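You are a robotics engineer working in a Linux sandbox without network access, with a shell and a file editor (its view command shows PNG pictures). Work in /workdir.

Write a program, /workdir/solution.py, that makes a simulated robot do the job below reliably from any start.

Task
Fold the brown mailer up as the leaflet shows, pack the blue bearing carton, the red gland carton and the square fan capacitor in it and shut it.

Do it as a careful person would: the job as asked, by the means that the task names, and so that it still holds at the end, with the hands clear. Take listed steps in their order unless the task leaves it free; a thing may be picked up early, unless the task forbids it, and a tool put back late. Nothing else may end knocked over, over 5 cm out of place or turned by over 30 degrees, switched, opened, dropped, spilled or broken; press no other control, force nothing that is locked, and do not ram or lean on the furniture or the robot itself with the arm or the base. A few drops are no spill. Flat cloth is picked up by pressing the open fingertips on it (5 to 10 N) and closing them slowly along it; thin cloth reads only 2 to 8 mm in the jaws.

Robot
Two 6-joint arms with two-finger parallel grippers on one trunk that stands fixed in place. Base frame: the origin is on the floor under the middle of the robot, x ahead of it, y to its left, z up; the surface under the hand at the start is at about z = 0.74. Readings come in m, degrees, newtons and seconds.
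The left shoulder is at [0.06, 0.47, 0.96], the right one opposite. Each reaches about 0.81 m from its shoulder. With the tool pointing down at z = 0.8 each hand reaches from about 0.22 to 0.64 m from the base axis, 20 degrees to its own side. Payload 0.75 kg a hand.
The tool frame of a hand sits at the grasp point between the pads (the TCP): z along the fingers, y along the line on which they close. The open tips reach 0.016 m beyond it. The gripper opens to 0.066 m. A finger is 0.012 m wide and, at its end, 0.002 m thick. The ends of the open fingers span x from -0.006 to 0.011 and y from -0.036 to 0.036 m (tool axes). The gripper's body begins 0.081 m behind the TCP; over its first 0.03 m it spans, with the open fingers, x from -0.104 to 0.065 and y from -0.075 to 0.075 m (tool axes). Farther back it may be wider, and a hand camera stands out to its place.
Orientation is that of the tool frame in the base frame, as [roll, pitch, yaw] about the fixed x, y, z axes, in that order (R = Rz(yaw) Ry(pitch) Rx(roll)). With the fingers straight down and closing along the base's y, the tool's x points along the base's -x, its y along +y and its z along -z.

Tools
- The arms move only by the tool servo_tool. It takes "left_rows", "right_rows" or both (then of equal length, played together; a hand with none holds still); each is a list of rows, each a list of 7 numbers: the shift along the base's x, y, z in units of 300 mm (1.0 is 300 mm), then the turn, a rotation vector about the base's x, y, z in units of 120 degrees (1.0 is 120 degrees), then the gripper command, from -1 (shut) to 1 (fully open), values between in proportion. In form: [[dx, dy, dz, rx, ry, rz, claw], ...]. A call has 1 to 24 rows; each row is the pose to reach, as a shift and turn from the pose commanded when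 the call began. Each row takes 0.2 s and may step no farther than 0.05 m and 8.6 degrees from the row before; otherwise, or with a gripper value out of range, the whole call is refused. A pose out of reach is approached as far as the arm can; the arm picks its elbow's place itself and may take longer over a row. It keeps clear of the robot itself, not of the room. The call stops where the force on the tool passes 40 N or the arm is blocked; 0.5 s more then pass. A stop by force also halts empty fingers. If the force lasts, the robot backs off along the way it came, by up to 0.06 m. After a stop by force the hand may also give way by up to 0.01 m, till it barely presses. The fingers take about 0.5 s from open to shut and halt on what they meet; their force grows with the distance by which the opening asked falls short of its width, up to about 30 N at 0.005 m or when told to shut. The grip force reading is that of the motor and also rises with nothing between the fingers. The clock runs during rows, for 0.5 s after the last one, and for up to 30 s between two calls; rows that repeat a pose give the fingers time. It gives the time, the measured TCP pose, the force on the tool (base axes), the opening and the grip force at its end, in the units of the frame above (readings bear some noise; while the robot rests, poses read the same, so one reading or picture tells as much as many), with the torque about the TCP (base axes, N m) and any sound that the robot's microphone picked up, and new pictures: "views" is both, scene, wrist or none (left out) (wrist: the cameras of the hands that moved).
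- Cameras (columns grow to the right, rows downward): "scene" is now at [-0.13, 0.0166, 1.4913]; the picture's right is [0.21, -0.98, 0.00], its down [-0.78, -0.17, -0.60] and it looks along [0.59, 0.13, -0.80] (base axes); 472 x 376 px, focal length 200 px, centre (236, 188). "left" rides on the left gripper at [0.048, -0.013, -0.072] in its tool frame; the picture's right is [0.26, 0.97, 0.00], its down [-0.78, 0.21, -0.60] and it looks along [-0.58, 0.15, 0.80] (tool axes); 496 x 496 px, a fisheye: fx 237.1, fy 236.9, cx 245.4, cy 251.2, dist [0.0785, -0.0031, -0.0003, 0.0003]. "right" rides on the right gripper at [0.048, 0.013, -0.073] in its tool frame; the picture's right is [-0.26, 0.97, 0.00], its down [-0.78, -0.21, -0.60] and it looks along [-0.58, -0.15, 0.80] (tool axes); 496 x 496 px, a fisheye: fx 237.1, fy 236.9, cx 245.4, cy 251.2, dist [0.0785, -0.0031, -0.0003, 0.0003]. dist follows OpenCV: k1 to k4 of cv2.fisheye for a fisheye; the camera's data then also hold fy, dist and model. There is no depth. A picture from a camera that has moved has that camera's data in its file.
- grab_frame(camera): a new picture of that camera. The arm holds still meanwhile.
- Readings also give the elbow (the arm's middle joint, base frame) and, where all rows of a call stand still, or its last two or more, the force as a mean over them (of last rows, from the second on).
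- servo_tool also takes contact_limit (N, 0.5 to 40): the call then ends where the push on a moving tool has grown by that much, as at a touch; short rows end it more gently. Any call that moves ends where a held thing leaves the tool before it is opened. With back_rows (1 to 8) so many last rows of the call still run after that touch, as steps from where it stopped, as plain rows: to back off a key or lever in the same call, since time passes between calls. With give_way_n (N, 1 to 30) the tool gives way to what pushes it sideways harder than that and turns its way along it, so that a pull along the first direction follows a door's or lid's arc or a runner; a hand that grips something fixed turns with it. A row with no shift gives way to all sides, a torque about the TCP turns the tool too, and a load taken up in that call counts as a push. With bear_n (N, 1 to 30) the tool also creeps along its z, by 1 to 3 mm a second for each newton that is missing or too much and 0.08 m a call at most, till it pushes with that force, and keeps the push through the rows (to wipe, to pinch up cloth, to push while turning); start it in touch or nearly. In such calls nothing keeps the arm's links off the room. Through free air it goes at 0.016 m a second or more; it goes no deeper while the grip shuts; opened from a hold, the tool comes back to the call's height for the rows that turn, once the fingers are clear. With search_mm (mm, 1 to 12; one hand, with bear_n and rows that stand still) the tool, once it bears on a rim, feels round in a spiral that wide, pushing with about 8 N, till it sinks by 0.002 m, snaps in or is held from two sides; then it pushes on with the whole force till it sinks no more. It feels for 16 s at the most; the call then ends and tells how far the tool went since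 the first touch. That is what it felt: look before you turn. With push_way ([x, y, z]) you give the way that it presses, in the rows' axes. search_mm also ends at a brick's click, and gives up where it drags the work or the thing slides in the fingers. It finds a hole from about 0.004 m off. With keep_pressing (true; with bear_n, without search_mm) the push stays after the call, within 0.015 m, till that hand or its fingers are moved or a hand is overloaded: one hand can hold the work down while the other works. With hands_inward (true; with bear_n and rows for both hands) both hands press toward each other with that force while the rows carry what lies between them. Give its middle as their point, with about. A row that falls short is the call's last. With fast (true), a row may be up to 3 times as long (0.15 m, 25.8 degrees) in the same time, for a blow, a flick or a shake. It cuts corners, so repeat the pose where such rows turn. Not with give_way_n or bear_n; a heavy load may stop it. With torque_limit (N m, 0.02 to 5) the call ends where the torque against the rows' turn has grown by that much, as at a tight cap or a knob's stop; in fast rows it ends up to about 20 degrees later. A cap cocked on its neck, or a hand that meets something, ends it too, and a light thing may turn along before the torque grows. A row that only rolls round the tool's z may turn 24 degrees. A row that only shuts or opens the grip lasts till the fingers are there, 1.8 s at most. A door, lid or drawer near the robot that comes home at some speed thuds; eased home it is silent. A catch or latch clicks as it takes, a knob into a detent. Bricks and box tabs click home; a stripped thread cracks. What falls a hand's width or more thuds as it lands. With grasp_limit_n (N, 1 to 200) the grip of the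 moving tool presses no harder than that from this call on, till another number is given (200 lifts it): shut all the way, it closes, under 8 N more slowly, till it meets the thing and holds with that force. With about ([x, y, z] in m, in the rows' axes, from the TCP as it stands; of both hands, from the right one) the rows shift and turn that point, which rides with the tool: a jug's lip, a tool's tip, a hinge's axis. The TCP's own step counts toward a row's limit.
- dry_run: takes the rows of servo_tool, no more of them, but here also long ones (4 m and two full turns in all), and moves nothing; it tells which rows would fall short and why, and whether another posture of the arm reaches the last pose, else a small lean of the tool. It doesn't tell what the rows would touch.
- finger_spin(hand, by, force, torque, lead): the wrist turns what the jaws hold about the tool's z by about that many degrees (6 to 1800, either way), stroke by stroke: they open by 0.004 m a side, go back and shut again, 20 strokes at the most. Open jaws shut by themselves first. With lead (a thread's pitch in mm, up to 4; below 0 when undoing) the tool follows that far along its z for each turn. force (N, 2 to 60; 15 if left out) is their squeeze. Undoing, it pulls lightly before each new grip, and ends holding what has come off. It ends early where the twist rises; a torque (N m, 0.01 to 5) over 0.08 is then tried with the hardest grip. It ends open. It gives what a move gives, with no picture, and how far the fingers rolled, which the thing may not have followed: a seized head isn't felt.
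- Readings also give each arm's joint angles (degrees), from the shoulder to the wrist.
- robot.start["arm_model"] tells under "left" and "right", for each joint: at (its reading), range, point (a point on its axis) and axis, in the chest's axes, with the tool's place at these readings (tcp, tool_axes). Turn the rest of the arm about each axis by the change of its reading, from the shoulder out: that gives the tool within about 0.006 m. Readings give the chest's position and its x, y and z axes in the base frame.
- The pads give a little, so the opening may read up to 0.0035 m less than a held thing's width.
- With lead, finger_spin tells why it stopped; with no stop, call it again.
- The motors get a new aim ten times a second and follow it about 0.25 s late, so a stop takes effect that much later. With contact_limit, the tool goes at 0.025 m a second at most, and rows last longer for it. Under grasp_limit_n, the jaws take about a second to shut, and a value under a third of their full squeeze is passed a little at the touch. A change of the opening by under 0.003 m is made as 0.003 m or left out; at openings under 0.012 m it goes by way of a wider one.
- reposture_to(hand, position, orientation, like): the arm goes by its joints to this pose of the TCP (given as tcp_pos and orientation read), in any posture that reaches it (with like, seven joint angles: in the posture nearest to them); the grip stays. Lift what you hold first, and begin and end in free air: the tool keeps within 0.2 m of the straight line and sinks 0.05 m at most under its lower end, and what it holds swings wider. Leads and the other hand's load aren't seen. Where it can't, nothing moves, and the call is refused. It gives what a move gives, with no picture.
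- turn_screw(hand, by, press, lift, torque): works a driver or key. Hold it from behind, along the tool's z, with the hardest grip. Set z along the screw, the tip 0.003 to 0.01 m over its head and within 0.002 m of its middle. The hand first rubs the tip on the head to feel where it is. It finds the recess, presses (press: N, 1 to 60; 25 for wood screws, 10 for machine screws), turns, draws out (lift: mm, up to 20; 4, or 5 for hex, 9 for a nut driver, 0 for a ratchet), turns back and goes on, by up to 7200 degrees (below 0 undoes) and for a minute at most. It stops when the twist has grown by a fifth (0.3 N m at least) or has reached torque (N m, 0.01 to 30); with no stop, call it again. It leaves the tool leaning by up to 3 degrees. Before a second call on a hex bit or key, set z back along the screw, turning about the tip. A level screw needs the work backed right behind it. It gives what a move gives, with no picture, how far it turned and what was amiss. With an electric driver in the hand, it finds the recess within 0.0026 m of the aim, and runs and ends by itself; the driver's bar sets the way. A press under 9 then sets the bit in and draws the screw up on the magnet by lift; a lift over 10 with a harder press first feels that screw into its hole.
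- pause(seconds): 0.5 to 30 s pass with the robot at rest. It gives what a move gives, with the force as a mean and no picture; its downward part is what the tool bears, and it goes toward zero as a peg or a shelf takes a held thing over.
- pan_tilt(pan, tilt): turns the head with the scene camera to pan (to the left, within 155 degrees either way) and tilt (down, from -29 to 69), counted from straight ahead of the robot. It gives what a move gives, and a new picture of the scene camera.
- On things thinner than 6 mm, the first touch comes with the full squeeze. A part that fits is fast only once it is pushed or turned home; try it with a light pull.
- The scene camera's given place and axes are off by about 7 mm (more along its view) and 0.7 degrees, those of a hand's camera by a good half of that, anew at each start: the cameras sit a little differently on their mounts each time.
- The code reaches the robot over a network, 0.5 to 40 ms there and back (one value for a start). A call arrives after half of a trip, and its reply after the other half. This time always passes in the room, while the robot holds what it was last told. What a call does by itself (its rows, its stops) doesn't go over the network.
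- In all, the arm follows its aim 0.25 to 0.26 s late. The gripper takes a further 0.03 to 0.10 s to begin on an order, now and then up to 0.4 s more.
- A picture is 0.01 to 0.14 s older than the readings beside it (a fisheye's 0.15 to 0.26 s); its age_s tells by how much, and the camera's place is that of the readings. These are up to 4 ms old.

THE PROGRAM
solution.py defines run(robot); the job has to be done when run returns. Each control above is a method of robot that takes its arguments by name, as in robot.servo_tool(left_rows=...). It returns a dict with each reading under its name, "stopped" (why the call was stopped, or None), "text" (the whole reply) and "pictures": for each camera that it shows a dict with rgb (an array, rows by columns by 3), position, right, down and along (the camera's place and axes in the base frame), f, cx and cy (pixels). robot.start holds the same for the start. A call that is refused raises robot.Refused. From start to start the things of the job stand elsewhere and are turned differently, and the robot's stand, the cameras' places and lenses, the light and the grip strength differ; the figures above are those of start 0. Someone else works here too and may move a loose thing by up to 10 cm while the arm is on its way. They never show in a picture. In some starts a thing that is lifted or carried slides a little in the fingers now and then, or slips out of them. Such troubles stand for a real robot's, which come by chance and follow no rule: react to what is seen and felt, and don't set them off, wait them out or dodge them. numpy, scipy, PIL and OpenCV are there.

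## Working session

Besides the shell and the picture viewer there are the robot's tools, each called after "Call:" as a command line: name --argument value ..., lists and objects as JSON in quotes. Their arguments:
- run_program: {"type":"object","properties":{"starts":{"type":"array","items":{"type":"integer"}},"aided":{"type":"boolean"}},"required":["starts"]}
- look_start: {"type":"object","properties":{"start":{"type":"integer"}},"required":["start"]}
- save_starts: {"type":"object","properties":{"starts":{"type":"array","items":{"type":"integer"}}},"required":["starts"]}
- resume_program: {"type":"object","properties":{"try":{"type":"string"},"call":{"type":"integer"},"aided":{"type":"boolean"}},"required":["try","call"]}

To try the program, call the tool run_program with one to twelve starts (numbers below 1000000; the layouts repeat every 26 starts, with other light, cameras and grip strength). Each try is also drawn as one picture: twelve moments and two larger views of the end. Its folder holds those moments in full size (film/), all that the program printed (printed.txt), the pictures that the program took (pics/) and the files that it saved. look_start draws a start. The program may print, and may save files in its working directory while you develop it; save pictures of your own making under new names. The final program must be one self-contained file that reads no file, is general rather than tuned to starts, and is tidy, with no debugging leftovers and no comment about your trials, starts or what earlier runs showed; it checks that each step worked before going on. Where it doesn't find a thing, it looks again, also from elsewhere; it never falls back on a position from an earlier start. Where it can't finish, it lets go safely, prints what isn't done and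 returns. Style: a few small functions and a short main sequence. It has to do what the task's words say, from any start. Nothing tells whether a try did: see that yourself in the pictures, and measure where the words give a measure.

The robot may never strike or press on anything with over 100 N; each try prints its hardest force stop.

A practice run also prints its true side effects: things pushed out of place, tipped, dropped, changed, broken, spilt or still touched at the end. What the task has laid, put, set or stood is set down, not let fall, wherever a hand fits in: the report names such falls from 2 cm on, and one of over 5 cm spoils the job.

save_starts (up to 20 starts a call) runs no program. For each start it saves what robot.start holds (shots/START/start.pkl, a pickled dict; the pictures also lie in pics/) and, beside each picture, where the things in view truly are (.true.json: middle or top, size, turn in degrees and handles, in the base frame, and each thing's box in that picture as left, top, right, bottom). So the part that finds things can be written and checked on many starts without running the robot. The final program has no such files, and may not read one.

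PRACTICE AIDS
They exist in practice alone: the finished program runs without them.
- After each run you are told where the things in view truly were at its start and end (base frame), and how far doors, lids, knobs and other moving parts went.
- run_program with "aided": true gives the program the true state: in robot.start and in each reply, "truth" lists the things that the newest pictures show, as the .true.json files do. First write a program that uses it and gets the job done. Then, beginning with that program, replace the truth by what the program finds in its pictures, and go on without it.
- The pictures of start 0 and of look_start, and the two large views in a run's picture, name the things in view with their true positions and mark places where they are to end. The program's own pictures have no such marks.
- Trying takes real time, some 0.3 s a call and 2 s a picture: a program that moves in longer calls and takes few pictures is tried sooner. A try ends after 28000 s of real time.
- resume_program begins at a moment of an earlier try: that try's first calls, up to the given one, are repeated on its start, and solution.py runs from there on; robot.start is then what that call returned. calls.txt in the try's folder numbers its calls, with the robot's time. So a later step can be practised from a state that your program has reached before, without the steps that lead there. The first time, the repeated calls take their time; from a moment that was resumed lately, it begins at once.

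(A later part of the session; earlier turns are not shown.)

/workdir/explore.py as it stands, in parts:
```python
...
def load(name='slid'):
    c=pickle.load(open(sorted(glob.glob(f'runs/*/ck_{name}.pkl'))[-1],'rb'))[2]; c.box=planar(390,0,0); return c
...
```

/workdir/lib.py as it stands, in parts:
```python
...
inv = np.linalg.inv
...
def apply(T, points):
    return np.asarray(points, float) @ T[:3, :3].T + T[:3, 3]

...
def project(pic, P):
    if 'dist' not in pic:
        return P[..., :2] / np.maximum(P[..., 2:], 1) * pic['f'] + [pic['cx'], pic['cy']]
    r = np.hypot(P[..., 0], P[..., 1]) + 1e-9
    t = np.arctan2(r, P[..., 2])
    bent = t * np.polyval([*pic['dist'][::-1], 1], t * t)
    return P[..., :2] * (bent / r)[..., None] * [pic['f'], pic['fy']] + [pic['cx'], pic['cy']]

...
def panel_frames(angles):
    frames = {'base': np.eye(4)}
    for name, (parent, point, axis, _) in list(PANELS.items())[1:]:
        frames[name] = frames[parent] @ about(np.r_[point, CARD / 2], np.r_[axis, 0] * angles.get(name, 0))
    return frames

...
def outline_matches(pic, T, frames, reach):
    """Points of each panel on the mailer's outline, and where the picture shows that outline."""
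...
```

Call:
run_program --starts '[0,12,7,3]' --aided true

```text
start 0: the program ran to its end; ended at 510 s after 376 calls; force stops 0; side effects: none; picture: runs/047_start0/film.png
truly, at the start (base frame, m): brown mailer middle [0.3, 0.111, 0.741], turned -76.0 degrees; blue bearing carton middle [0.286, 0.407, 0.748], turned 1.0 degrees; brown mailer inside top [0.304, 0.112, 0.743], turned -76.0 degrees; red gland carton middle [0.512, 0.418, 0.749], turned -34.0 degrees; square fan capacitor middle [0.392, -0.282, 0.748], turned 19.0 degrees; brown mailer left lid wing middle [0.442, 0.261, 0.741], turned to 0.0 degrees (shut 90.0, open 0.0); brown mailer left back ear middle [0.354, 0.249, 0.741], turned to 0.0 degrees (shut 90.0, open 0.0); brown mailer left inner wall middle [0.251, 0.304, 0.741], turned to 0.0 degrees (shut 90.0, open 0.0); brown mailer left wall top middle [0.259, 0.271, 0.741], turned to 0.0 degrees (shut 90.0, open 0.0); brown mailer left outer wall middle [0.268, 0.237, 0.741], turned to -0.0 degrees (shut 90.0, open 0.0); brown mailer right front ear middle [0.246, -0.026, 0.741], turned to -0.0 degrees (shut 90.0, open 0.0); brown mailer right outer wall middle [0.332, -0.015, 0.741], turned to -0.0 degrees (shut 90.0, open 0.0); brown mailer lid middle [0.469, 0.154, 0.741], turned to -0.0 degrees (shut 90.0, open 0.0); brown mailer right wall top middle [0.341, -0.049, 0.741], turned to 0.0 degrees (shut 90.0, open 0.0); brown mailer back wall middle [0.386, 0.133, 0.741], turned to -0.0 degrees (shut 90.0, open 0.0); brown mailer right inner wall middle [0.349, -0.082, 0.741], turned to 0.0 degrees (shut 90.0, open 0.0)
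truly, at the end (base frame, m): brown mailer middle [0.391, -0.034, 0.742], turned -84.0 degrees; blue bearing carton middle [0.286, 0.407, 0.748], turned 1.0 degrees; brown mailer inside top [0.395, -0.034, 0.743], turned -84.0 degrees; red gland carton middle [0.512, 0.418, 0.749], turned -34.0 degrees; square fan capacitor middle [0.394, -0.444, 0.748], turned 18.0 degrees; brown mailer right lid wing middle [0.487, -0.135, 0.856], turned to 1.1 degrees (shut 90.0, open 0.0); brown mailer left inner wall middle [0.379, 0.074, 0.809], turned to 72.8 degrees (shut 90.0, open 0.0); brown mailer left lid wing middle [0.463, 0.085, 0.856], turned to 0.2 degrees (shut 90.0, open 0.0); brown mailer left wall top middle [0.376, 0.103, 0.794], turned to 33.9 degrees (shut 90.0, open 0.0); brown mailer left front ear middle [0.344, 0.057, 0.775], turned to 87.6 degrees (shut 90.0, open 0.0); brown mailer right back ear middle [0.469, -0.146, 0.77], turned to -3.5 degrees (shut 90.0, open 0.0); brown mailer left outer wall middle [0.378, 0.083, 0.766], turned to 51.6 degrees (shut 90.0, open 0.0); brown mailer left back ear middle [0.42, 0.066, 0.777], turned to 87.1 degrees (shut 90.0, open 0.0); brown mailer lid middle [0.475, -0.025, 0.856], turned to 0.4 degrees (shut 90.0, open 0.0); brown mailer tuck flap middle [0.495, -0.023, 0.936], turned to -0.0 degrees (shut 90.0, open 0.0); brown mailer right inner wall middle [0.412, -0.231, 0.75], turned to 16.1 degrees (shut 90.0, open 0.0)
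truly, parts that move: brown mailer left lid wing turns from 90 (shut) to 0 (open) degrees: 0 at the start, 0 to 0.3 on the way, 0.2 at the end; brown mailer left back ear turns from 90 (shut) to 0 (open) degrees: 0 at the start, -34.7 to 172 on the way, 87.1 at the end; brown mailer left inner wall turns from 90 (shut) to 0 (open) degrees: 0 at the start, 0 to 122.6 on the way, 72.8 at the end; brown mailer left wall top turns from 90 (shut) to 0 (open) degrees: 0 at the start, -1.1 to 64.9 on the way, 33.9 at the end; brown mailer left outer wall turns from 90 (shut) to 0 (open) degrees: -0 at the start, -0.3 to 90.4 on the way, 51.6 at the end; brown mailer right front ear turns from 90 (shut) to 0 (open) degrees: -0 at the start, -39.1 to 44.7 on the way, -9.6 at the end; brown mailer right outer wall turns from 90 (shut) to 0 (open) degrees: -0 at the start, -0.2 to 2.4 on the way, 0.6 at the end; brown mailer lid turns from 90 (shut) to 0 (open) degrees: -0 at the start, -0.3 to 0.5 on the way, 0.4 at the end
Stopped because the tabs of the left side would not click in. Not done: fold the left side, fold the right side, seat the side walls, pack the blue bearing carton, pack the red gland carton, pack the square fan capacitor, bend the tuck flap, fold the wings in, shut the lid

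start 12: the program ran to its end; ended at 1108 s after 713 calls; force stops 0; side effects: none; picture: runs/047_start12/film.png
truly, at the start (base frame, m): brown mailer middle [0.346, -0.017, 0.741], turned -84.0 degrees; blue bearing carton middle [0.673, 0.179, 0.748], turned -92.0 degrees; brown mailer inside top [0.35, -0.017, 0.743], turned -84.0 degrees; red gland carton middle [0.477, 0.211, 0.749], turned 100.0 degrees; square fan capacitor middle [0.595, -0.32, 0.748], turned 16.0 degrees; brown mailer right outer wall middle [0.358, -0.146, 0.741], turned to -0.0 degrees (shut 90.0, open 0.0); brown mailer right front ear middle [0.271, -0.145, 0.741], turned to -0.0 degrees (shut 90.0, open 0.0); brown mailer right wall top middle [0.362, -0.181, 0.741], turned to 0.0 degrees (shut 90.0, open 0.0); brown mailer right inner wall middle [0.365, -0.215, 0.741], turned to 0.0 degrees (shut 90.0, open 0.0); brown mailer right back ear middle [0.443, -0.128, 0.741], turned to 0.0 degrees (shut 90.0, open 0.0); brown mailer front wall middle [0.258, -0.026, 0.741], turned to -0.0 degrees (shut 90.0, open 0.0); brown mailer back wall middle [0.433, -0.009, 0.741], turned to -0.0 degrees (shut 90.0, open 0.0); brown mailer left outer wall middle [0.333, 0.112, 0.741], turned to -0.0 degrees (shut 90.0, open 0.0); brown mailer left wall top middle [0.33, 0.147, 0.741], turned to 0.0 degrees (shut 90.0, open 0.0); brown mailer left inner wall middle [0.326, 0.181, 0.741], turned to 0.0 degrees (shut 90.0, open 0.0); brown mailer right lid wing middle [0.53, -0.11, 0.741], turned to 0.0 degrees (shut 90.0, open 0.0)
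truly, at the end (base frame, m): brown mailer middle [0.363, 0.178, 0.741], turned -55.0 degrees; blue bearing carton middle [0.366, 0.143, 0.751], turned 125.0 degrees; brown mailer inside top [0.367, 0.18, 0.743], turned -55.0 degrees; red gland carton middle [0.33, 0.199, 0.752], turned -54.0 degrees; square fan capacitor middle [0.388, 0.204, 0.751], turned -51.0 degrees; brown mailer left lid wing middle [0.335, 0.282, 0.859], turned to 50.8 degrees (shut 90.0, open 0.0); brown mailer tuck flap middle [0.388, 0.195, 0.932], turned to 46.2 degrees (shut 90.0, open 0.0); brown mailer left inner wall middle [0.303, 0.265, 0.804], turned to 73.2 degrees (shut 90.0, open 0.0); brown mailer left wall top middle [0.285, 0.29, 0.795], turned to 44.1 degrees (shut 90.0, open 0.0); brown mailer lid middle [0.408, 0.209, 0.859], turned to 4.5 degrees (shut 90.0, open 0.0); brown mailer left back ear middle [0.335, 0.274, 0.772], turned to 88.9 degrees (shut 90.0, open 0.0); brown mailer left outer wall middle [0.296, 0.274, 0.766], turned to 52.0 degrees (shut 90.0, open 0.0); brown mailer left front ear middle [0.283, 0.239, 0.771], turned to 87.2 degrees (shut 90.0, open 0.0); brown mailer back wall middle [0.41, 0.21, 0.773], turned to 89.0 degrees (shut 90.0, open 0.0); brown mailer right lid wing middle [0.451, 0.115, 0.859], turned to 50.5 degrees (shut 90.0, open 0.0); brown mailer front wall middle [0.317, 0.146, 0.773], turned to 90.6 degrees (shut 90.0, open 0.0)
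truly, parts that move: brown mailer right outer wall turns from 90 (shut) to 0 (open) degrees: -0 at the start, -0.9 to 90.4 on the way, 89.6 at the end; brown mailer right front ear turns from 90 (shut) to 0 (open) degrees: -0 at the start, -45.7 to 172 on the way, 89.5 at the end; brown mailer right wall top turns from 90 (shut) to 0 (open) degrees: 0 at the start, 0 to 99.2 on the way, 82 at the end; brown mailer right inner wall turns from 90 (shut) to 0 (open) degrees: 0 at the start, 0 to 111.3 on the way, 97.2 at the end; brown mailer right back ear turns from 90 (shut) to 0 (open) degrees: 0 at the start, -34 to 170.8 on the way, 89.5 at the end; brown mailer front wall turns from 90 (shut) to 0 (open) degrees: -0 at the start, -0.2 to 151.6 on the way, 90.6 at the end; brown mailer back wall turns from 90 (shut) to 0 (open) degrees: -0 at the start, -0.2 to 149.4 on the way, 89 at the end; brown mailer left outer wall turns from 90 (shut) to 0 (open) degrees: -0 at the start, -0.2 to 90.4 on the way, 52 at the end
Stopped because the lid would not stay shut. Not done: shut the lid

start 7: the program ran to its end; ended at 535 s after 396 calls; force stops 0; side effects: spares box front is still touched; spares box left side is still touched; spares box left inner is still touched; picture: runs/047_start7/film.png
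truly, at the start (base frame, m): brown mailer middle [0.309, 0.089, 0.741], turned -80.0 degrees; blue bearing carton middle [0.272, 0.487, 0.748], turned 62.0 degrees; brown mailer inside top [0.313, 0.09, 0.743], turned -80.0 degrees; red gland carton middle [0.478, 0.32, 0.749], turned -165.0 degrees; square fan capacitor middle [0.406, -0.389, 0.748], turned 164.0 degrees; brown mailer right wall top middle [0.338, -0.073, 0.741], turned to 0.0 degrees (shut 90.0, open 0.0); brown mailer right outer wall middle [0.332, -0.039, 0.741], turned to -0.0 degrees (shut 90.0, open 0.0); brown mailer right inner wall middle [0.344, -0.107, 0.741], turned to 0.0 degrees (shut 90.0, open 0.0); brown mailer right back ear middle [0.415, -0.013, 0.741], turned to 0.0 degrees (shut 90.0, open 0.0); brown mailer right front ear middle [0.245, -0.044, 0.741], turned to -0.0 degrees (shut 90.0, open 0.0); brown mailer right lid wing middle [0.5, 0.012, 0.741], turned to 0.0 degrees (shut 90.0, open 0.0); brown mailer back wall middle [0.396, 0.105, 0.741], turned to -0.0 degrees (shut 90.0, open 0.0); brown mailer front wall middle [0.222, 0.074, 0.741], turned to 0.0 degrees (shut 90.0, open 0.0); brown mailer lid middle [0.481, 0.12, 0.741], turned to -0.0 degrees (shut 90.0, open 0.0); brown mailer left inner wall middle [0.274, 0.285, 0.741], turned to 0.0 degrees (shut 90.0, open 0.0); brown mailer left back ear middle [0.373, 0.223, 0.741], turned to 0.0 degrees (shut 90.0, open 0.0)
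truly, at the end (base frame, m): brown mailer middle [0.343, 0.033, 0.818], turned -93.0 degrees; blue bearing carton middle [0.272, 0.487, 0.748], turned 62.0 degrees; brown mailer inside top [0.348, 0.033, 0.817], turned -93.0 degrees; red gland carton middle [0.397, 0.44, 0.749], turned -164.0 degrees; square fan capacitor middle [0.393, -0.449, 0.748], turned 164.0 degrees; brown mailer left front ear middle [0.334, 0.11, 0.891], turned to 89.1 degrees (shut 90.0, open 0.0); brown mailer left wall top middle [0.381, 0.107, 0.9], turned to 55.2 degrees (shut 90.0, open 0.0); brown mailer left inner wall middle [0.368, 0.097, 0.874], turned to 96.3 degrees (shut 90.0, open 0.0); brown mailer left outer wall middle [0.365, 0.118, 0.873], turned to 88.1 degrees (shut 90.0, open 0.0); brown mailer left back ear middle [0.396, 0.118, 0.856], turned to 89.1 degrees (shut 90.0, open 0.0); brown mailer right lid wing middle [0.458, -0.098, 0.845], turned to 1.1 degrees (shut 90.0, open 0.0); brown mailer front wall middle [0.307, 0.018, 0.873], turned to 82.5 degrees (shut 90.0, open 0.0); brown mailer left lid wing middle [0.47, 0.112, 0.911], turned to 0.3 degrees (shut 90.0, open 0.0); brown mailer back wall middle [0.412, 0.03, 0.813], turned to 82.5 degrees (shut 90.0, open 0.0); brown mailer lid middle [0.464, 0.007, 0.878], turned to -0.1 degrees (shut 90.0, open 0.0); brown mailer right back ear middle [0.406, -0.083, 0.775], turned to -5.2 degrees (shut 90.0, open 0.0)
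truly, parts that move: brown mailer right wall top turns from 90 (shut) to 0 (open) degrees: 0 at the start, -0.4 to 2.7 on the way, 0 at the end; brown mailer right outer wall turns from 90 (shut) to 0 (open) degrees: -0 at the start, -0.1 to 2.9 on the way, 0.2 at the end; brown mailer right inner wall turns from 90 (shut) to 0 (open) degrees: 0 at the start, 0 to 43.5 on the way, 17.2 at the end; brown mailer right back ear turns from 90 (shut) to 0 (open) degrees: 0 at the start, -33.5 to 44.9 on the way, -5.2 at the end; brown mailer right front ear turns from 90 (shut) to 0 (open) degrees: -0 at the start, -38.6 to 39.5 on the way, -10.5 at the end; brown mailer right lid wing turns from 90 (shut) to 0 (open) degrees: 0 at the start, 0 to 1.8 on the way, 1.1 at the end; brown mailer back wall turns from 90 (shut) to 0 (open) degrees: -0 at the start, -0.1 to 149.9 on the way, 82.5 at the end; brown mailer front wall turns from 90 (shut) to 0 (open) degrees: 0 at the start, -0.2 to 151.7 on the way, 82.5 at the end
Stopped because the tabs of the left side would not click in. Not done: fold the left side, fold the right side, seat the side walls, pack the blue bearing carton, pack the red gland carton, pack the square fan capacitor, bend the tuck flap, fold the wings in, shut the lid

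start 3: the program ran to its end; ended at 516 s after 389 calls; force stops 0; side effects: none; picture: runs/047_start3/film.png
truly, at the start (base frame, m): brown mailer middle [0.31, 0.064, 0.741], turned -115.0 degrees; blue bearing carton middle [0.408, 0.561, 0.748], turned 2.0 degrees; brown mailer inside top [0.314, 0.063, 0.743], turned -115.0 degrees; red gland carton middle [0.365, 0.384, 0.749], turned -91.0 degrees; square fan capacitor middle [0.384, -0.225, 0.748], turned 117.0 degrees; brown mailer right outer wall middle [0.256, -0.054, 0.741], turned to -0.0 degrees (shut 90.0, open 0.0); brown mailer right back ear middle [0.339, -0.081, 0.741], turned to 0.0 degrees (shut 90.0, open 0.0); brown mailer right wall top middle [0.241, -0.086, 0.741], turned to 0.0 degrees (shut 90.0, open 0.0); brown mailer back wall middle [0.39, 0.028, 0.741], turned to -0.0 degrees (shut 90.0, open 0.0); brown mailer right front ear middle [0.181, -0.009, 0.741], turned to -0.0 degrees (shut 90.0, open 0.0); brown mailer right inner wall middle [0.227, -0.117, 0.741], turned to 0.0 degrees (shut 90.0, open 0.0); brown mailer front wall middle [0.23, 0.101, 0.741], turned to 0.0 degrees (shut 90.0, open 0.0); brown mailer left inner wall middle [0.393, 0.245, 0.741], turned to 0.0 degrees (shut 90.0, open 0.0); brown mailer right lid wing middle [0.423, -0.109, 0.741], turned to 0.0 degrees (shut 90.0, open 0.0); brown mailer lid middle [0.469, -0.008, 0.741], turned to -0.0 degrees (shut 90.0, open 0.0); brown mailer left wall top middle [0.379, 0.214, 0.741], turned to 0.0 degrees (shut 90.0, open 0.0)
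truly, at the end (base frame, m): brown mailer middle [0.374, -0.025, 0.741], turned -85.0 degrees; blue bearing carton middle [0.408, 0.561, 0.748], turned 2.0 degrees; brown mailer inside top [0.378, -0.024, 0.743], turned -85.0 degrees; red gland carton middle [0.399, 0.447, 0.749], turned -94.0 degrees; square fan capacitor middle [0.406, -0.436, 0.748], turned 115.0 degrees; brown mailer right lid wing middle [0.468, -0.128, 0.856], turned to 1.4 degrees (shut 90.0, open 0.0); brown mailer left inner wall middle [0.365, 0.083, 0.807], turned to 72.3 degrees (shut 90.0, open 0.0); brown mailer left lid wing middle [0.451, 0.092, 0.856], turned to 0.2 degrees (shut 90.0, open 0.0); brown mailer left wall top middle [0.363, 0.112, 0.794], turned to 39.0 degrees (shut 90.0, open 0.0); brown mailer right back ear middle [0.449, -0.139, 0.77], turned to -5.2 degrees (shut 90.0, open 0.0); brown mailer left front ear middle [0.329, 0.068, 0.776], turned to 87.4 degrees (shut 90.0, open 0.0); brown mailer left back ear middle [0.406, 0.075, 0.777], turned to 85.6 degrees (shut 90.0, open 0.0); brown mailer left outer wall middle [0.364, 0.093, 0.766], turned to 51.6 degrees (shut 90.0, open 0.0); brown mailer tuck flap middle [0.481, -0.016, 0.935], turned to 0.0 degrees (shut 90.0, open 0.0); brown mailer lid middle [0.46, -0.018, 0.856], turned to 0.1 degrees (shut 90.0, open 0.0); brown mailer right inner wall middle [0.389, -0.222, 0.75], turned to 15.6 degrees (shut 90.0, open 0.0)
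truly, parts that move: brown mailer right outer wall turns from 90 (shut) to 0 (open) degrees: -0 at the start, -0.3 to 3.8 on the way, 0.3 at the end; brown mailer right back ear turns from 90 (shut) to 0 (open) degrees: 0 at the start, -34 to 44.9 on the way, -5.2 at the end; brown mailer right wall top turns from 90 (shut) to 0 (open) degrees: 0 at the start, -0.1 to 4.2 on the way, 0 at the end; brown mailer back wall turns from 90 (shut) to 0 (open) degrees: -0 at the start, -0.1 to 149.7 on the way, 81.6 at the end; brown mailer right front ear turns from 90 (shut) to 0 (open) degrees: -0 at the start, -38.5 to 44.3 on the way, -9.5 at the end; brown mailer right inner wall turns from 90 (shut) to 0 (open) degrees: 0 at the start, 0 to 41.9 on the way, 15.6 at the end; brown mailer front wall turns from 90 (shut) to 0 (open) degrees: 0 at the start, -0.3 to 150.5 on the way, 81.6 at the end; brown mailer left inner wall turns from 90 (shut) to 0 (open) degrees: 0 at the start, 0 to 122.4 on the way, 72.3 at the end
Stopped because the tabs of the left side would not click in. Not done: fold the left side, fold the right side, seat the side walls, pack the blue bearing carton, pack the red gland carton, pack the square fan capacitor, bend the tuck flap, fold the wings in, shut the lid
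```

```bash
cd /workdir; for s in 0 3 7; do echo == $s; sed -n '/MARK s5/,$p' runs/047_start$s/log.txt | sed 's/Rinner=[0-9.\/]* *//; s/RbackE=[-0-9.\/]* *//; s/RfrontE=[-0-9.\/]* *//; s/box=//' | cut -c1-220; done
```

```text
== 0
MARK s5 call 292 t 399.0
pinch 2.0
look l n 139 moved 6.7 [398.3  -2.9   1.2] err [5.3 1.1 1.2] front=78/?
swept L [40.4 56.7 36.3] 0.0 R [ 50.8 -84.6  46.7] 2.0 ([0.392, -0.006, 0.741], 0.0, 0) LbackE=172.0 Rwing=1.2 back=87.5 LfrontE=-8.5
pinch L [-54.9  61.7  23.5] 7.2 R [ 51.7 -86.6  46.7] 2.0 ([0.394, -0.007, 0.742], -1.0, 0) LfrontE=172.0 Rwing=1.2 front=92.0 LbackE=88.6 back=88.3
look l n 194 moved 7.6 [401.9  -8.3   2. ] err [ 7.9 -1.3  3. ] front=80/80.4
ears L [-62.5 210.4 128.8] 49.9 R [ 46.9 -81.7  46.7] 2.0 ([0.394, -0.007, 0.741], -1.0, 0) Rwing=1.2 back=88.2 Linner=15.2 front=80.4
   !! 474.3 ['stopped in row 4 (left hand): the held thing left the tool; the commanded pose is now the measured one']
   !! 477.4 ['stopped in row 3 (left hand): the held thing left the tool; the commanded pose is now the measured one']
   !! 480.1 ['stopped in row 3 (left hand): the held thing left the tool; the commanded pose is now the measured one']
   !! 482.5 ['stopped in row 3 (left hand): the held thing left the tool; the commanded pose is now the measured one']
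pinch 8.7
shut L [-10.4  90.1  40.3] 8.7 R [ 53.1 -90.8  46.9] 2.0 ([0.398, -0.018, 0.742], 1.0, 0) Ltop=62.3 Linner=117.4 Louter=90.3 LfrontE=89.8 LbackE=89.8 Rwing=1.2 back=87.8
rock2 L [-10.9  88.9  41.2] 8.1 R [ 53.8 -91.7  47. ] 2.0 ([0.398, -0.019, 0.742], 1.0, 0) Ltop=59.4 Linner=120.2 Louter=90.4 LfrontE=89.9 LbackE=89.9 Rwing=1.2 back=87.8
rock8 L [-11.9  88.7  41.1] 9.3 R [ 53.5 -91.2  47.2] 2.0 ([0.397, -0.019, 0.742], 1.0, 0) Ltop=58.6 Linner=120.7 Louter=90.4 LfrontE=89.9 LbackE=89.9 Rwing=1.2 back=87.8
rock0 L [-10.8  88.3  46.6] 8.1 R [ 54.5 -92.1  47.8] 2.0 ([0.398, -0.019, 0.745], 1.0, 1) Ltop=60.3 Linner=119.3 Louter=90.4 LfrontE=90.0 LbackE=89.9 Rwing=1.2 back=87.8
rock-7 L [-9.1 87.3 48.8] 8.4 R [ 55.5 -93.7  47.6] 2.0 ([0.4, -0.019, 0.746], 1.0, 2) Ltop=60.8 Linner=118.8 Louter=90.4 LfrontE=90.0 LbackE=90.0 Rwing=1.2 Router=1.5 back=87.9
rock4 L [-11.4  88.7  43.6] 8.7 R [ 53.  -91.4  47.2] 2.0 ([0.398, -0.018, 0.743], 1.0, 1) Ltop=59.0 Linner=120.5 Louter=90.4 LfrontE=89.9 LbackE=89.9 Rwing=1.2 back=87.8
rock11 L [-12.3  89.1  42.1] 10.4 R [ 52.8 -90.8  47.5] 2.0 ([0.397, -0.018, 0.742], 1.0, 0) Ltop=56.1 Linner=121.2 Louter=90.4 LfrontE=89.9 LbackE=90.0 Rwing=1.2 back=87.8
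rock-2 L [-8.1 87.5 46.7] 8.1 R [ 55.9 -93.4  48.1] 2.0 ([0.4, -0.02, 0.745], 1.0, 1) Ltop=60.2 Linner=119.4 Louter=90.4 LfrontE=90.0 LbackE=90.0 Rwing=1.1 back=87.9
rock-10 L [-7.3 87.2 47.5] 9.0 R [ 55.5 -94.6  47. ] 2.0 ([0.401, -0.02, 0.745], 1.0, 2) Ltop=60.7 Linner=118.9 Louter=90.4 LfrontE=90.0 LbackE=90.0 Rwing=1.1 Router=1.9 back=87.9
rock14 L [-12.   87.9  43.1] 11.6 R [ 52.6 -91.2  47.1] 2.0 ([0.397, -0.019, 0.742], 1.0, 0) Ltop=51.6 Linner=122.6 Louter=90.4 LfrontE=89.9 LbackE=90.0 Rwing=1.1 back=87.9
rock-13 L [-7.5 86.  49.5] 9.6 R [ 56.4 -95.6  46.8] 2.0 ([0.401, -0.021, 0.746], 1.0, 2) Ltop=60.4 Linner=119.2 Louter=90.4 LfrontE=90.0 LbackE=90.0 Rwing=1.1 Router=2.4 back=88.0
Stopped because the tabs of the left side would not click in. Not done: fold the left side, fold the right side, seat the side walls, pack the blue bearing carton, pack the red gland carton, pack the square fan capacitor
== 3
MARK s5 call 299 t 392.9
pinch 1.8
look l n 221 moved 5.4 [395.4  -8.8   1.9] err [ 0.4 -4.8 -0.1] front=80/?
swept L [40.5 57.6 33.7] 0.0 R [ 57.4 -82.6  49.2] 1.8 ([0.394, -0.006, 0.742], 3.0, 0) LbackE=167.6 back=87.0 LfrontE=-8.4
pinch L [-55.6  61.5  22. ] 10.6 R [ 57.1 -84.1  49.5] 1.8 ([0.394, -0.007, 0.742], 3.0, 0) LfrontE=168.5 front=90.2 LbackE=86.1 back=87.1
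wild {'front': 100, 'left back ear': 91}
look l n 266 moved 2.3 [394.8 -10.7   2. ] err [ 0.8 -3.7  0. ] front=80/80.0
ears L [-58.9 202.6 130.6] 50.4 R [ 57.6 -82.5  49.4] 1.8 ([0.394, -0.007, 0.742], 2.0, 0) back=87.2 Linner=17.4 front=80.0
pinch L [-53.8  60.8  26.9] 7.8 R [ 57.7 -82.9  49.4] 1.8 ([0.394, -0.008, 0.742], 2.0, 0) LfrontE=172.0 front=91.1 LbackE=86.0 back=87.2
wild {'front': 98, 'left back ear': 95}
look l n 223 moved 1.6 [395.7 -12.    2. ] err [ 0.7 -4.   0. ] front=80/80.0
ears L [-61.2 203.2 132.7] 50.2 R [ 57.1 -81.8  49.4] 1.8 ([0.395, -0.008, 0.742], 2.0, 0) back=87.2 Linner=17.4 front=80.0
   !! 488.9 ['stopped in row 3 (left hand): the held thing left the tool; the commanded pose is now the measured one']
pinch 8.6
shut L [-11.   94.8  34. ] 8.6 R [ 57.3 -83.   49.6] 1.8 ([0.395, -0.009, 0.742], 2.0, 0) Linner=111.5 Ltop=68.5 Louter=90.0 LfrontE=89.6 LbackE=89.6 back=87.4
rock2 L [-8.5 96.2 41.2] 8.4 R [ 58.2 -82.5  51. ] 1.8 ([0.397, -0.007, 0.746], 2.0, 2) Linner=118.1 Ltop=61.6 Louter=90.3 LfrontE=89.9 LbackE=89.8 back=87.5
rock8 L [-10.3  96.5  39.2] 9.4 R [ 57.  -81.2  51.3] 1.8 ([0.395, -0.006, 0.745], 2.0, 1) Linner=120.6 Ltop=58.9 Louter=90.4 LfrontE=89.9 LbackE=89.9 back=87.5
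rock0 L [-7.1 95.9 43.6] 8.2 R [ 59.6 -82.9  51.3] 1.8 ([0.398, -0.007, 0.747], 2.0, 2) Linner=116.4 Ltop=63.4 Louter=90.2 LfrontE=89.8 LbackE=89.8 back=87.7
rock-7 L [-6.5 95.  46.4] 8.4 R [ 60.2 -84.2  50.4] 1.8 ([0.399, -0.007, 0.748], 2.0, 3) Linner=111.6 Ltop=68.4 Louter=90.4 LfrontE=90.0 LbackE=90.0 Router=2.7 back=88.6
rock4 L [-8.3 96.  43.1] 8.8 R [ 58.1 -82.6  49.8] 1.8 ([0.397, -0.007, 0.746], 2.0, 2) Linner=120.2 Ltop=59.3 Louter=90.4 LfrontE=89.9 LbackE=89.9 Router=1.9 back=88.5
rock11 L [-10.4  96.8  38.5] 10.6 R [ 56.9 -80.4  50.1] 1.8 ([0.395, -0.006, 0.744], 2.0, 1) Ltop=56.2 Linner=121.3 Louter=90.4 LfrontE=89.9 LbackE=89.9 back=88.5
rock-2 L [-6.6 95.  44.7] 8.0 R [ 59.7 -83.7  50.8] 1.8 ([0.398, -0.008, 0.748], 2.0, 3) Ltop=64.6 Linner=115.2 Louter=90.3 LfrontE=89.9 LbackE=89.8 back=89.4
rock-10 L [-5.4 94.2 47.7] 8.8 R [ 60.  -84.6  50.4] 1.8 ([0.399, -0.008, 0.749], 2.0, 3) Ltop=70.1 Linner=110.0 Louter=90.4 LfrontE=90.0 LbackE=89.9 Router=2.6 back=89.4
rock14 L [-10.4  97.3  39.4] 11.6 R [ 56.  -79.5  50.5] 1.8 ([0.394, -0.005, 0.744], 2.0, 2) Ltop=52.8 Linner=122.4 Louter=90.4 LfrontE=89.9 LbackE=90.0 back=89.3
rock-13 L [-4.6 92.9 49.8] 9.6 R [ 61.  -86.3  50. ] 1.8 ([0.401, -0.009, 0.749], 2.0, 4) Ltop=71.1 Linner=109.0 Louter=90.4 LfrontE=90.0 LbackE=90.0 Router=3.8 back=89.8
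Stopped because the tabs of the left side would not click in. Not done: fold the left side, fold the right side, seat the side walls, pack the blue bearing carton, pack the red gland carton, pack the square fan capacitor
== 7
MARK s5 call 318 t 431.4
pinch 1.9
look l n 213 moved 1.8 [396.   15.   -0.2] err [ 3.   0.  -0.2] front=79/?
swept L [41.4 56.3 35.3] 0.0 R [ 57.2 -84.2  48.6] 1.9 ([0.391, 0.013, 0.742], 0.0, 0) LbackE=169.7 Rwing=1.2 back=87.7 LfrontE=-9.5
pinch L [-54.7  60.   26. ] 7.7 R [ 58.  -85.8  48.7] 1.9 ([0.393, 0.011, 0.742], 0.0, 0) LfrontE=172.0 Rwing=1.2 front=91.1 LbackE=87.1 back=88.0
wild {'front': 106, 'left back ear': 104}
look l n 301 moved 2.2 [396.1  12.9  -0.3] err [ 3.1  0.9 -0.3] front=79/81.2
ears L [-61.2 203.4 132. ] 50.2 R [ 58.  -83.6  48.7] 1.9 ([0.393, 0.012, 0.742], 0.0, 0) Rwing=1.2 back=88.1 Linner=14.5 front=81.2
pinch 9.3
shut L [-12.4  92.8  34.4] 9.3 R [ 59.5 -85.3  48.4] 1.9 ([0.394, 0.01, 0.741], 0.0, 0) Linner=109.2 Ltop=69.5 Louter=89.9 LfrontE=89.6 LbackE=89.5 Rwing=1.2 back=88.1
rock2 L [-12.6  94.6  34.6] 8.3 R [ 58.2 -84.   48.3] 1.9 ([0.393, 0.011, 0.742], 0.0, 0) Linner=113.5 Ltop=66.5 Louter=90.1 LfrontE=89.6 LbackE=89.6 Rwing=1.2 back=88.1
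rock8 L [-13.5  95.3  34.7] 9.3 R [ 56.9 -82.9  48.5] 1.9 ([0.392, 0.012, 0.742], 0.0, 0) Linner=119.5 Ltop=60.1 Louter=90.4 LfrontE=89.9 LbackE=89.9 Rwing=1.2 back=88.0
rock0 L [-12.5  95.4  34.2] 8.3 R [ 57.6 -83.6  48.6] 1.9 ([0.393, 0.012, 0.741], 0.0, 0) Linner=111.9 Ltop=68.0 Louter=90.3 LfrontE=89.9 LbackE=89.9 Rwing=1.2 back=88.0
rock-7 L [-12.5  96.   34.3] 9.3 R [ 57.6 -83.6  48.6] 1.9 ([0.393, 0.012, 0.742], 0.0, 0) Linner=105.0 Ltop=75.2 Louter=90.4 LfrontE=90.0 LbackE=90.0 Rwing=1.2 back=88.0 front=82.7
rock4 L [-13.   94.9  34.7] 8.3 R [ 57.4 -83.4  48.6] 1.9 ([0.393, 0.012, 0.741], 0.0, 0) Linner=118.1 Ltop=61.5 Louter=90.3 LfrontE=89.9 LbackE=89.9 Rwing=1.2 back=88.0
rock11 L [-13.7  95.5  34.4] 10.6 R [ 56.1 -82.1  48.7] 1.9 ([0.392, 0.013, 0.742], 0.0, 0) Linner=120.6 Ltop=57.2 Louter=90.4 LfrontE=89.9 LbackE=89.9 Rwing=1.2 back=88.0
rock-2 L [-13.2  95.4  33.7] 8.6 R [ 57.1 -83.3  48.5] 1.9 ([0.392, 0.012, 0.741], 0.0, 0) Linner=109.7 Ltop=70.4 Louter=90.4 LfrontE=90.0 LbackE=89.9 Rwing=1.2 back=88.0
rock-10 L [-12.   95.8  34.7] 10.2 R [ 57.9 -84.2  48.3] 1.9 ([0.393, 0.012, 0.742], 0.0, 0) Linner=104.5 Ltop=75.7 Louter=90.4 LfrontE=90.0 LbackE=90.0 Rwing=1.2 back=88.0 front=82.8
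rock14 L [-14.1  95.   34.2] 12.2 R [ 56.1 -81.9  48.9] 1.9 ([0.391, 0.013, 0.742], 0.0, 0) Linner=122.0 Louter=90.3 Ltop=52.8 LfrontE=89.8 LbackE=89.9 Rwing=1.2 back=87.9
rock-13 L [-10.7  94.7  35.8] 11.8 R [ 59.5 -85.8  48.3] 1.9 ([0.394, 0.01, 0.743], 0.0, 1) Linner=103.1 Louter=90.4 Ltop=77.2 LfrontE=90.1 LbackE=90.0 Rwing=1.1 back=88.0 front=82.8
Stopped because the tabs of the left side would not click in. Not done: fold the left side, fold the right side, seat the side walls, pack the blue bearing carton, pack the red gland carton, pack the square fan capacitor
```

```bash
cd /workdir && sed -n '/MARK s5/,$p' runs/047_start12/log.txt | sed 's/box=//' | cut -c1-230 | grep -v '^spot\|^close\|^pick\|^down\|^grip'
```

```text
MARK s5 call 323 t 462.7
pinch 2.1
look l n 106 moved 6.9 [393.9 -15.3   1.1] err [11.9 -4.3  1.1] LfrontE=-6/-10.9 front=79/?
swept L [42.  57.1 33.3] 0.0 R [ 51.2 -85.8  48.3] 2.1 ([0.382, -0.012, 0.742], 0.0, 0) LbackE=172.0 RbackE=-3.7 back=87.1 LfrontE=-10.9
pinch L [-54.9  59.5  25.2] 8.4 R [ 51.4 -87.1  48.3] 2.1 ([0.383, -0.013, 0.741], 0.0, 0) LfrontE=172.0 RbackE=-4.0 front=93.2 LbackE=89.4 back=87.7
wild {'front': 104, 'left back ear': 104}
look l n 295 moved 6.8 [390.1 -14.8  -0.8] err [ 7.1 -1.8 -0.8] front=79/?
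ears L [-62.9 197.8 131.3] 49.7 R [ 58.  -85.6  48.4] 2.1 ([0.383, -0.013, 0.742], 0.0, 0) RbackE=-5.0 back=87.9 Rinner=13.5 RfrontE=-9.8 Linner=16.1 LfrontE=86.7
pinch 11.5
shut L [-15.3  92.4  32.8] 11.5 R [ 58.7 -86.9  48.3] 2.1 ([0.382, -0.015, 0.741], 1.0, 0) Linner=102.8 Louter=89.5 Ltop=71.5 LfrontE=89.4 RbackE=-2.8 LbackE=89.5 back=87.5
   !! 537.7 ['heard: click, click']
MARK s6 call 373 t 540.3
look r n 239 moved 5.2 [387.4 -12.4   0.3] err [ 8.4  1.6 -0.7] Linner=90/107.2 front=86/87.0 Ltop=90/73.0
swept L [-13.7  94.   32.2] 8.0 R [ 42.6 -58.2  35.1] 0.0 ([0.379, -0.013, 0.743], 1.0, 1) RbackE=170.8 Linner=107.2 Louter=89.9 Ltop=73.0 LfrontE=89.5 LbackE=89.5 back=87.9
pinch L [-13.4  95.   32.3] 8.4 R [-54.4 -61.4  26.8] 7.7 ([0.38, -0.012, 0.742], 2.0, 0) RfrontE=172.0 Linner=107.6 Louter=89.9 Ltop=72.6 LfrontE=89.5 LbackE=89.5 front=88.4 RbackE=88.1
look r n 309 moved 2.1 [387.5 -11.3   0.9] err [ 7.5  0.7 -0.1] Linner=90/107.5 front=88/88.4 Ltop=90/72.6
ears L [-12.7  94.   32.3] 8.4 R [ -64.1 -201.7  132.4] 49.3 ([0.38, -0.012, 0.742], 1.0, 1) Linner=107.5 Louter=89.9 Ltop=72.6 LfrontE=89.5 LbackE=89.5 front=88.4 back=88.0 Rinner=13.5
   !! 613.7 ['stopped in row 3 (right hand): the held thing left the tool; the commanded pose is now the measured one']
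pinch 18.5
shut L [-10.5  97.1  32.6] 8.0 R [ -8.4 -89.6  42.4] 18.5 ([0.382, -0.009, 0.745], 1.0, 2) Rtop=99.0 Linner=107.8 Louter=90.3 Ltop=72.4 Router=89.6 Rinner=61.0 LfrontE=89.8 RfrontE=89.5 LbackE=89.8 RbackE=89.5
rock2 L [-9.2 98.5 32.2] 8.4 R [ -4.8 -91.4  48.4] 11.2 ([0.385, -0.008, 0.747], 2.0, 3) Rtop=71.9 Linner=107.9 Louter=90.3 Ltop=72.2 Rinner=101.9 LfrontE=89.8 Router=89.4 RfrontE=89.5 LbackE=89.8 RbackE=89.5
rock8 L [-10.4  97.1  32.7] 8.0 R [ -9.3 -93.6  44.3] 10.1 ([0.382, -0.009, 0.744], 1.0, 1) Rtop=68.7 Linner=108.7 Louter=89.9 Ltop=71.4 Rinner=111.3 LfrontE=89.5 Router=90.0 RfrontE=89.6 LbackE=89.5 RbackE=89.6
rock0 L [-8.9 97.6 32.8] 8.4 R [ -5.2 -93.1  49.3] 8.8 ([0.385, -0.009, 0.747], 2.0, 3) Rtop=77.5 Linner=108.6 Louter=90.3 Ltop=71.5 Rinner=102.8 LfrontE=89.8 Router=89.7 RfrontE=89.5 LbackE=89.8 RbackE=89.5
   !! 626.6 ['heard: click, click']
rock-7 L [-8.6 97.7 32.9] 8.4 R [ -4.5 -92.9  51.3] 8.8 ([0.386, -0.009, 0.748], 2.0, 4) Rtop=80.9 Linner=108.1 Louter=90.4 Ltop=72.0 Rinner=99.4 LfrontE=89.9 Router=90.4 RfrontE=90.0 LbackE=89.9 RbackE=90.0
MARK s7 call 437 t 629.2
look l r n 462 moved 13.2 [364.6  -9.6  -1.7] err [ 7.6 -1.6 -0.7] Linner=90/64.6 Rinner=90/97.5 Louter=90/51.7 Ltop=90/45.3 Rtop=90/81.7 lid=-2/?
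tray L [-70.4 206.1 132.6] 0.0 R [ -55.7 -189.2  138.3] 0.0 ([0.357, -0.008, 0.741], -1.0, 0) Ltop=45.3 Rtop=81.7 Linner=64.6 Router=89.6 Rinner=97.5 Louter=51.7 LfrontE=86.7 RbackE=89.5 LbackE=87.7
MARK s8 call 457 t 653.3
look n 462 moved 0.0 [364.6  -9.6  -1.7] err [ 7.6 -1.6 -0.7] Linner=90/64.6 Rinner=90/97.5 Louter=90/51.7 Rtop=90/81.7
   F 707.5 l[ 15. -27.  -4.]
laid L [-19.3 -31.9  85.7] 54.9 R [ -14.3 -447.6  235.4] 66.1 ([0.361, -0.01, 0.741], -1.0, 0) Rtop=81.9 front=90.7 Rinner=97.4 Router=89.6 RbackE=89.5 back=88.1 Linner=64.5 LfrontE=87.2 LbackE=87.7
[338. -42. 751.  89.   0.]
MARK s9 call 509 t 733.0
look n 462 moved 5.8 [367.1 -12.8  -0.6] err [ 6.1 -2.8  0.4] Linner=90/64.5 Rinner=90/97.4 Louter=90/51.1 Rtop=90/81.9
laid L [-17.4  32.3  85.1] 50.8 R [ -25.8 -444.   236.2] 66.1 ([0.361, -0.01, 0.741], -1.0, 0) front=90.7 Linner=64.6 LfrontE=86.7 back=88.1 LbackE=87.7 Louter=44.1 Ltop=45.9 Rtop=81.9
[342.  21. 752. -89.   0.]
MARK s10 call 542 t 789.5
look n 462 moved 0.0 [367.1 -12.8  -0.6] err [ 6.1 -2.8  0.4] Rinner=90/97.4 Ltop=90/45.9 Rtop=90/81.9
laid L [-45.3 471.6 213.2] 64.0 R [19.4 -0.1 83.5] 56.0 ([0.361, -0.01, 0.741], -1.0, 0) back=88.1 front=90.7 Rtop=81.9 Rinner=97.4 RbackE=89.5 LbackE=87.7 Router=89.6 Linner=64.5
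[390.  -9. 751. -89.   0.]
MARK s11 call 582 t 859.0
look r n 148 moved 12.9 [354.6 -11.2  -0.4] err [-6.4 -1.2  0.6] Rinner=90/97.4 Rtop=90/81.9 lid=-7/0.0 tuck=0/0.0
pinch 1.8
MARK s12 call 598 t 890.0
wild {'lid': 0, 'tuck': 39}
look l r n 154 moved 18.8 [370.  -13.    1.8] err [ 7.  -2.  -0.2] Linner=90/64.5 Rinner=90/97.4 Louter=90/44.1 Ltop=90/45.8 Rtop=90/81.9 lid=-6/? tuck=60/?
pinch 1.8 1.8
   !! 945.4 ['stopped in row 12 (left hand): the held thing left the tool; the commanded pose is now the measured one']
MARK s13 call 630 t 948.5
wild {'lid': 71, 'tuck': 55}
look r n 109 moved 8.2 [417.8   4.3   0.1] err [ 7.8 -1.7 -0.9] Linner=90/79.3 Louter=90/52.2 Ltop=90/38.9 lid=50/3.3 tuck=61/59.1 Lwing=89/50.9 Rwing=89/50.9
push [-0.4 -0.7 -4.8] [-0.6 -0.5 -3.1]
corner L [-11.9  90.6  87.5] 0.0 R [-29.8  20.7 133.4] 55.6 ([0.413, 0.103, 0.741], 14.0, 0) front=90.7 lid=2.9 Rwing=50.7 Rtop=82.0 back=90.4 tuck=56.0 Rinner=97.3 Linner=78.0 RfrontE=89.5 LfrontE=87.3 Router=89.6
look l n 13 moved 109.8 [419.4 103.5   7.2] err [ 6.4  0.5 -6.8] Linner=90/78.0 Rinner=90/97.3 Louter=90/52.0 Ltop=90/39.8 Rtop=90/82.0 lid=50/2.9 tuck=61/56.0 Lwing=89/49.7 Rwing=89/50.7
push [  2.1  14.8 -28. ] [ 10.  10. -10.]
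push [ 5.4 11.8 -6.5] [ 10.  10. -10.]
push [  5.3  10.  -20.8] [ 10.  10. -10.]
push [ -1.5   1.2 -60.3] [  7.9  10.  -10. ]
push [ -1.   -3.8 -53.4] [  5.6   2.6 -10. ]
push [ -2.4  -4.8 -81.1] [  0.6  -3.7 -10. ]
in L [62.9 20.6 50.2] 0.0 R [-19.5  24.5 163. ] 45.8 ([0.375, 0.185, 0.741], 27.0, 0) Rwing=50.5 Rtop=82.0 Rinner=97.2 tuck=48.5 Router=89.6 back=88.4 lid=1.8 front=90.6 Lwing=48.8 LbackE=88.9 Linner=73.1 RfrontE=89.5
push [  0.8  -1.8 -49.4] [ -1.8  -1.9 -10. ]
push [ -0.8   1.9 -39. ] [  5.6  10.  -10. ]
   F 1086.8 r[15. 24. -1.]
pressed L [63.1 20.1 52.3] 0.0 R [-38.7  12.1 147.4] 60.5 ([0.375, 0.185, 0.741], 27.0, 0) Rwing=50.5 Rtop=82.0 Rinner=97.2 Router=89.6 back=88.4 lid=1.8 tuck=46.1 RfrontE=89.5 front=90.6 LbackE=88.9 Lwing=48.8
look l r n 194 moved 132.4 [372.1 184.1  33. ] err [ 9.1 -0.9  0. ] Linner=90/73.3 Louter=90/51.8 Ltop=90/44.0 lid=88/4.9 tuck=90/46.2 Lwing=89/48.8 Rwing=89/50.5
lid 10
end L [ 31.4 111.7 136.1] 0.0 R [-143.5 -171.9  218.8] 60.5 ([0.363, 0.185, 0.741], 33.0, 0) Lwing=48.8 Linner=73.3 Ltop=44.0 LbackE=88.9 lid=4.9 tuck=46.2 Louter=51.8 LfrontE=87.2 back=89.0 front=90.6 Rwing=50.5
Stopped because the lid would not stay shut. Not done: shut the lid
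```

```bash
cd /workdir && ls runs/047_start0/snap_* | head -20; cat > ov.py <<'EOF'
import sys,glob,pickle,numpy as np,cv2
from PIL import Image
from lib import *
def overlay(pic,cam,box,ang,k=2,reach=4):
    im=cv2.resize(np.clip(pic['rgb'],0,255).astype(np.uint8),None,fx=k,fy=k,interpolation=cv2.INTER_CUBIC)
    F=panel_frames(ang); T=inv(cam)@box
    for n,(P,seen,nn) in outline_matches(pic,T,F,reach).items():
        for a,b in zip(project(pic,apply(T@F[n],P)) if len(P) else [],seen):
            cv2.circle(im,tuple(((a+.5)*k).astype(int)),1,(255,0,255),-1); cv2.circle(im,tuple(((b+.5)*k).astype(int)),1,(0,255,255),-1)
    return np.ascontiguousarray(im[::-1,::-1])
if __name__=='__main__':
    ims=[]
    for spec in sys.argv[1:]:
        run,n,cam=spec.split(':')
        pics,box,arms,T,ang=pickle.load(open(glob.glob(f'runs/{run}/snap_{int(n):03d}_*')[0],'rb'))
        ims.append(overlay(*pics[cam],box,ang)[100:900,100:900])
    Image.fromarray(np.hstack(ims)).save('v/a.png')
EOF
python3 ov.py 047_start0:7:left 047_start7:7:left
```

```text
runs/047_start0/snap_001_over.pkl
runs/047_start0/snap_002_free.pkl
runs/047_start0/snap_003_over.pkl
runs/047_start0/snap_004_free.pkl
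runs/047_start0/snap_005_swept.pkl
runs/047_start0/snap_006_pinch.pkl
runs/047_start0/snap_007_ears.pkl
runs/047_start0/snap_008_shut.pkl
runs/047_start0/snap_009_rock2.pkl
runs/047_start0/snap_010_rock8.pkl
runs/047_start0/snap_011_rock0.pkl
runs/047_start0/snap_012_rock-7.pkl
runs/047_start0/snap_013_rock4.pkl
runs/047_start0/snap_014_rock11.pkl
runs/047_start0/snap_015_rock-2.pkl
runs/047_start0/snap_016_rock-10.pkl
runs/047_start0/snap_017_rock14.pkl
runs/047_start0/snap_018_rock-13.pkl
```

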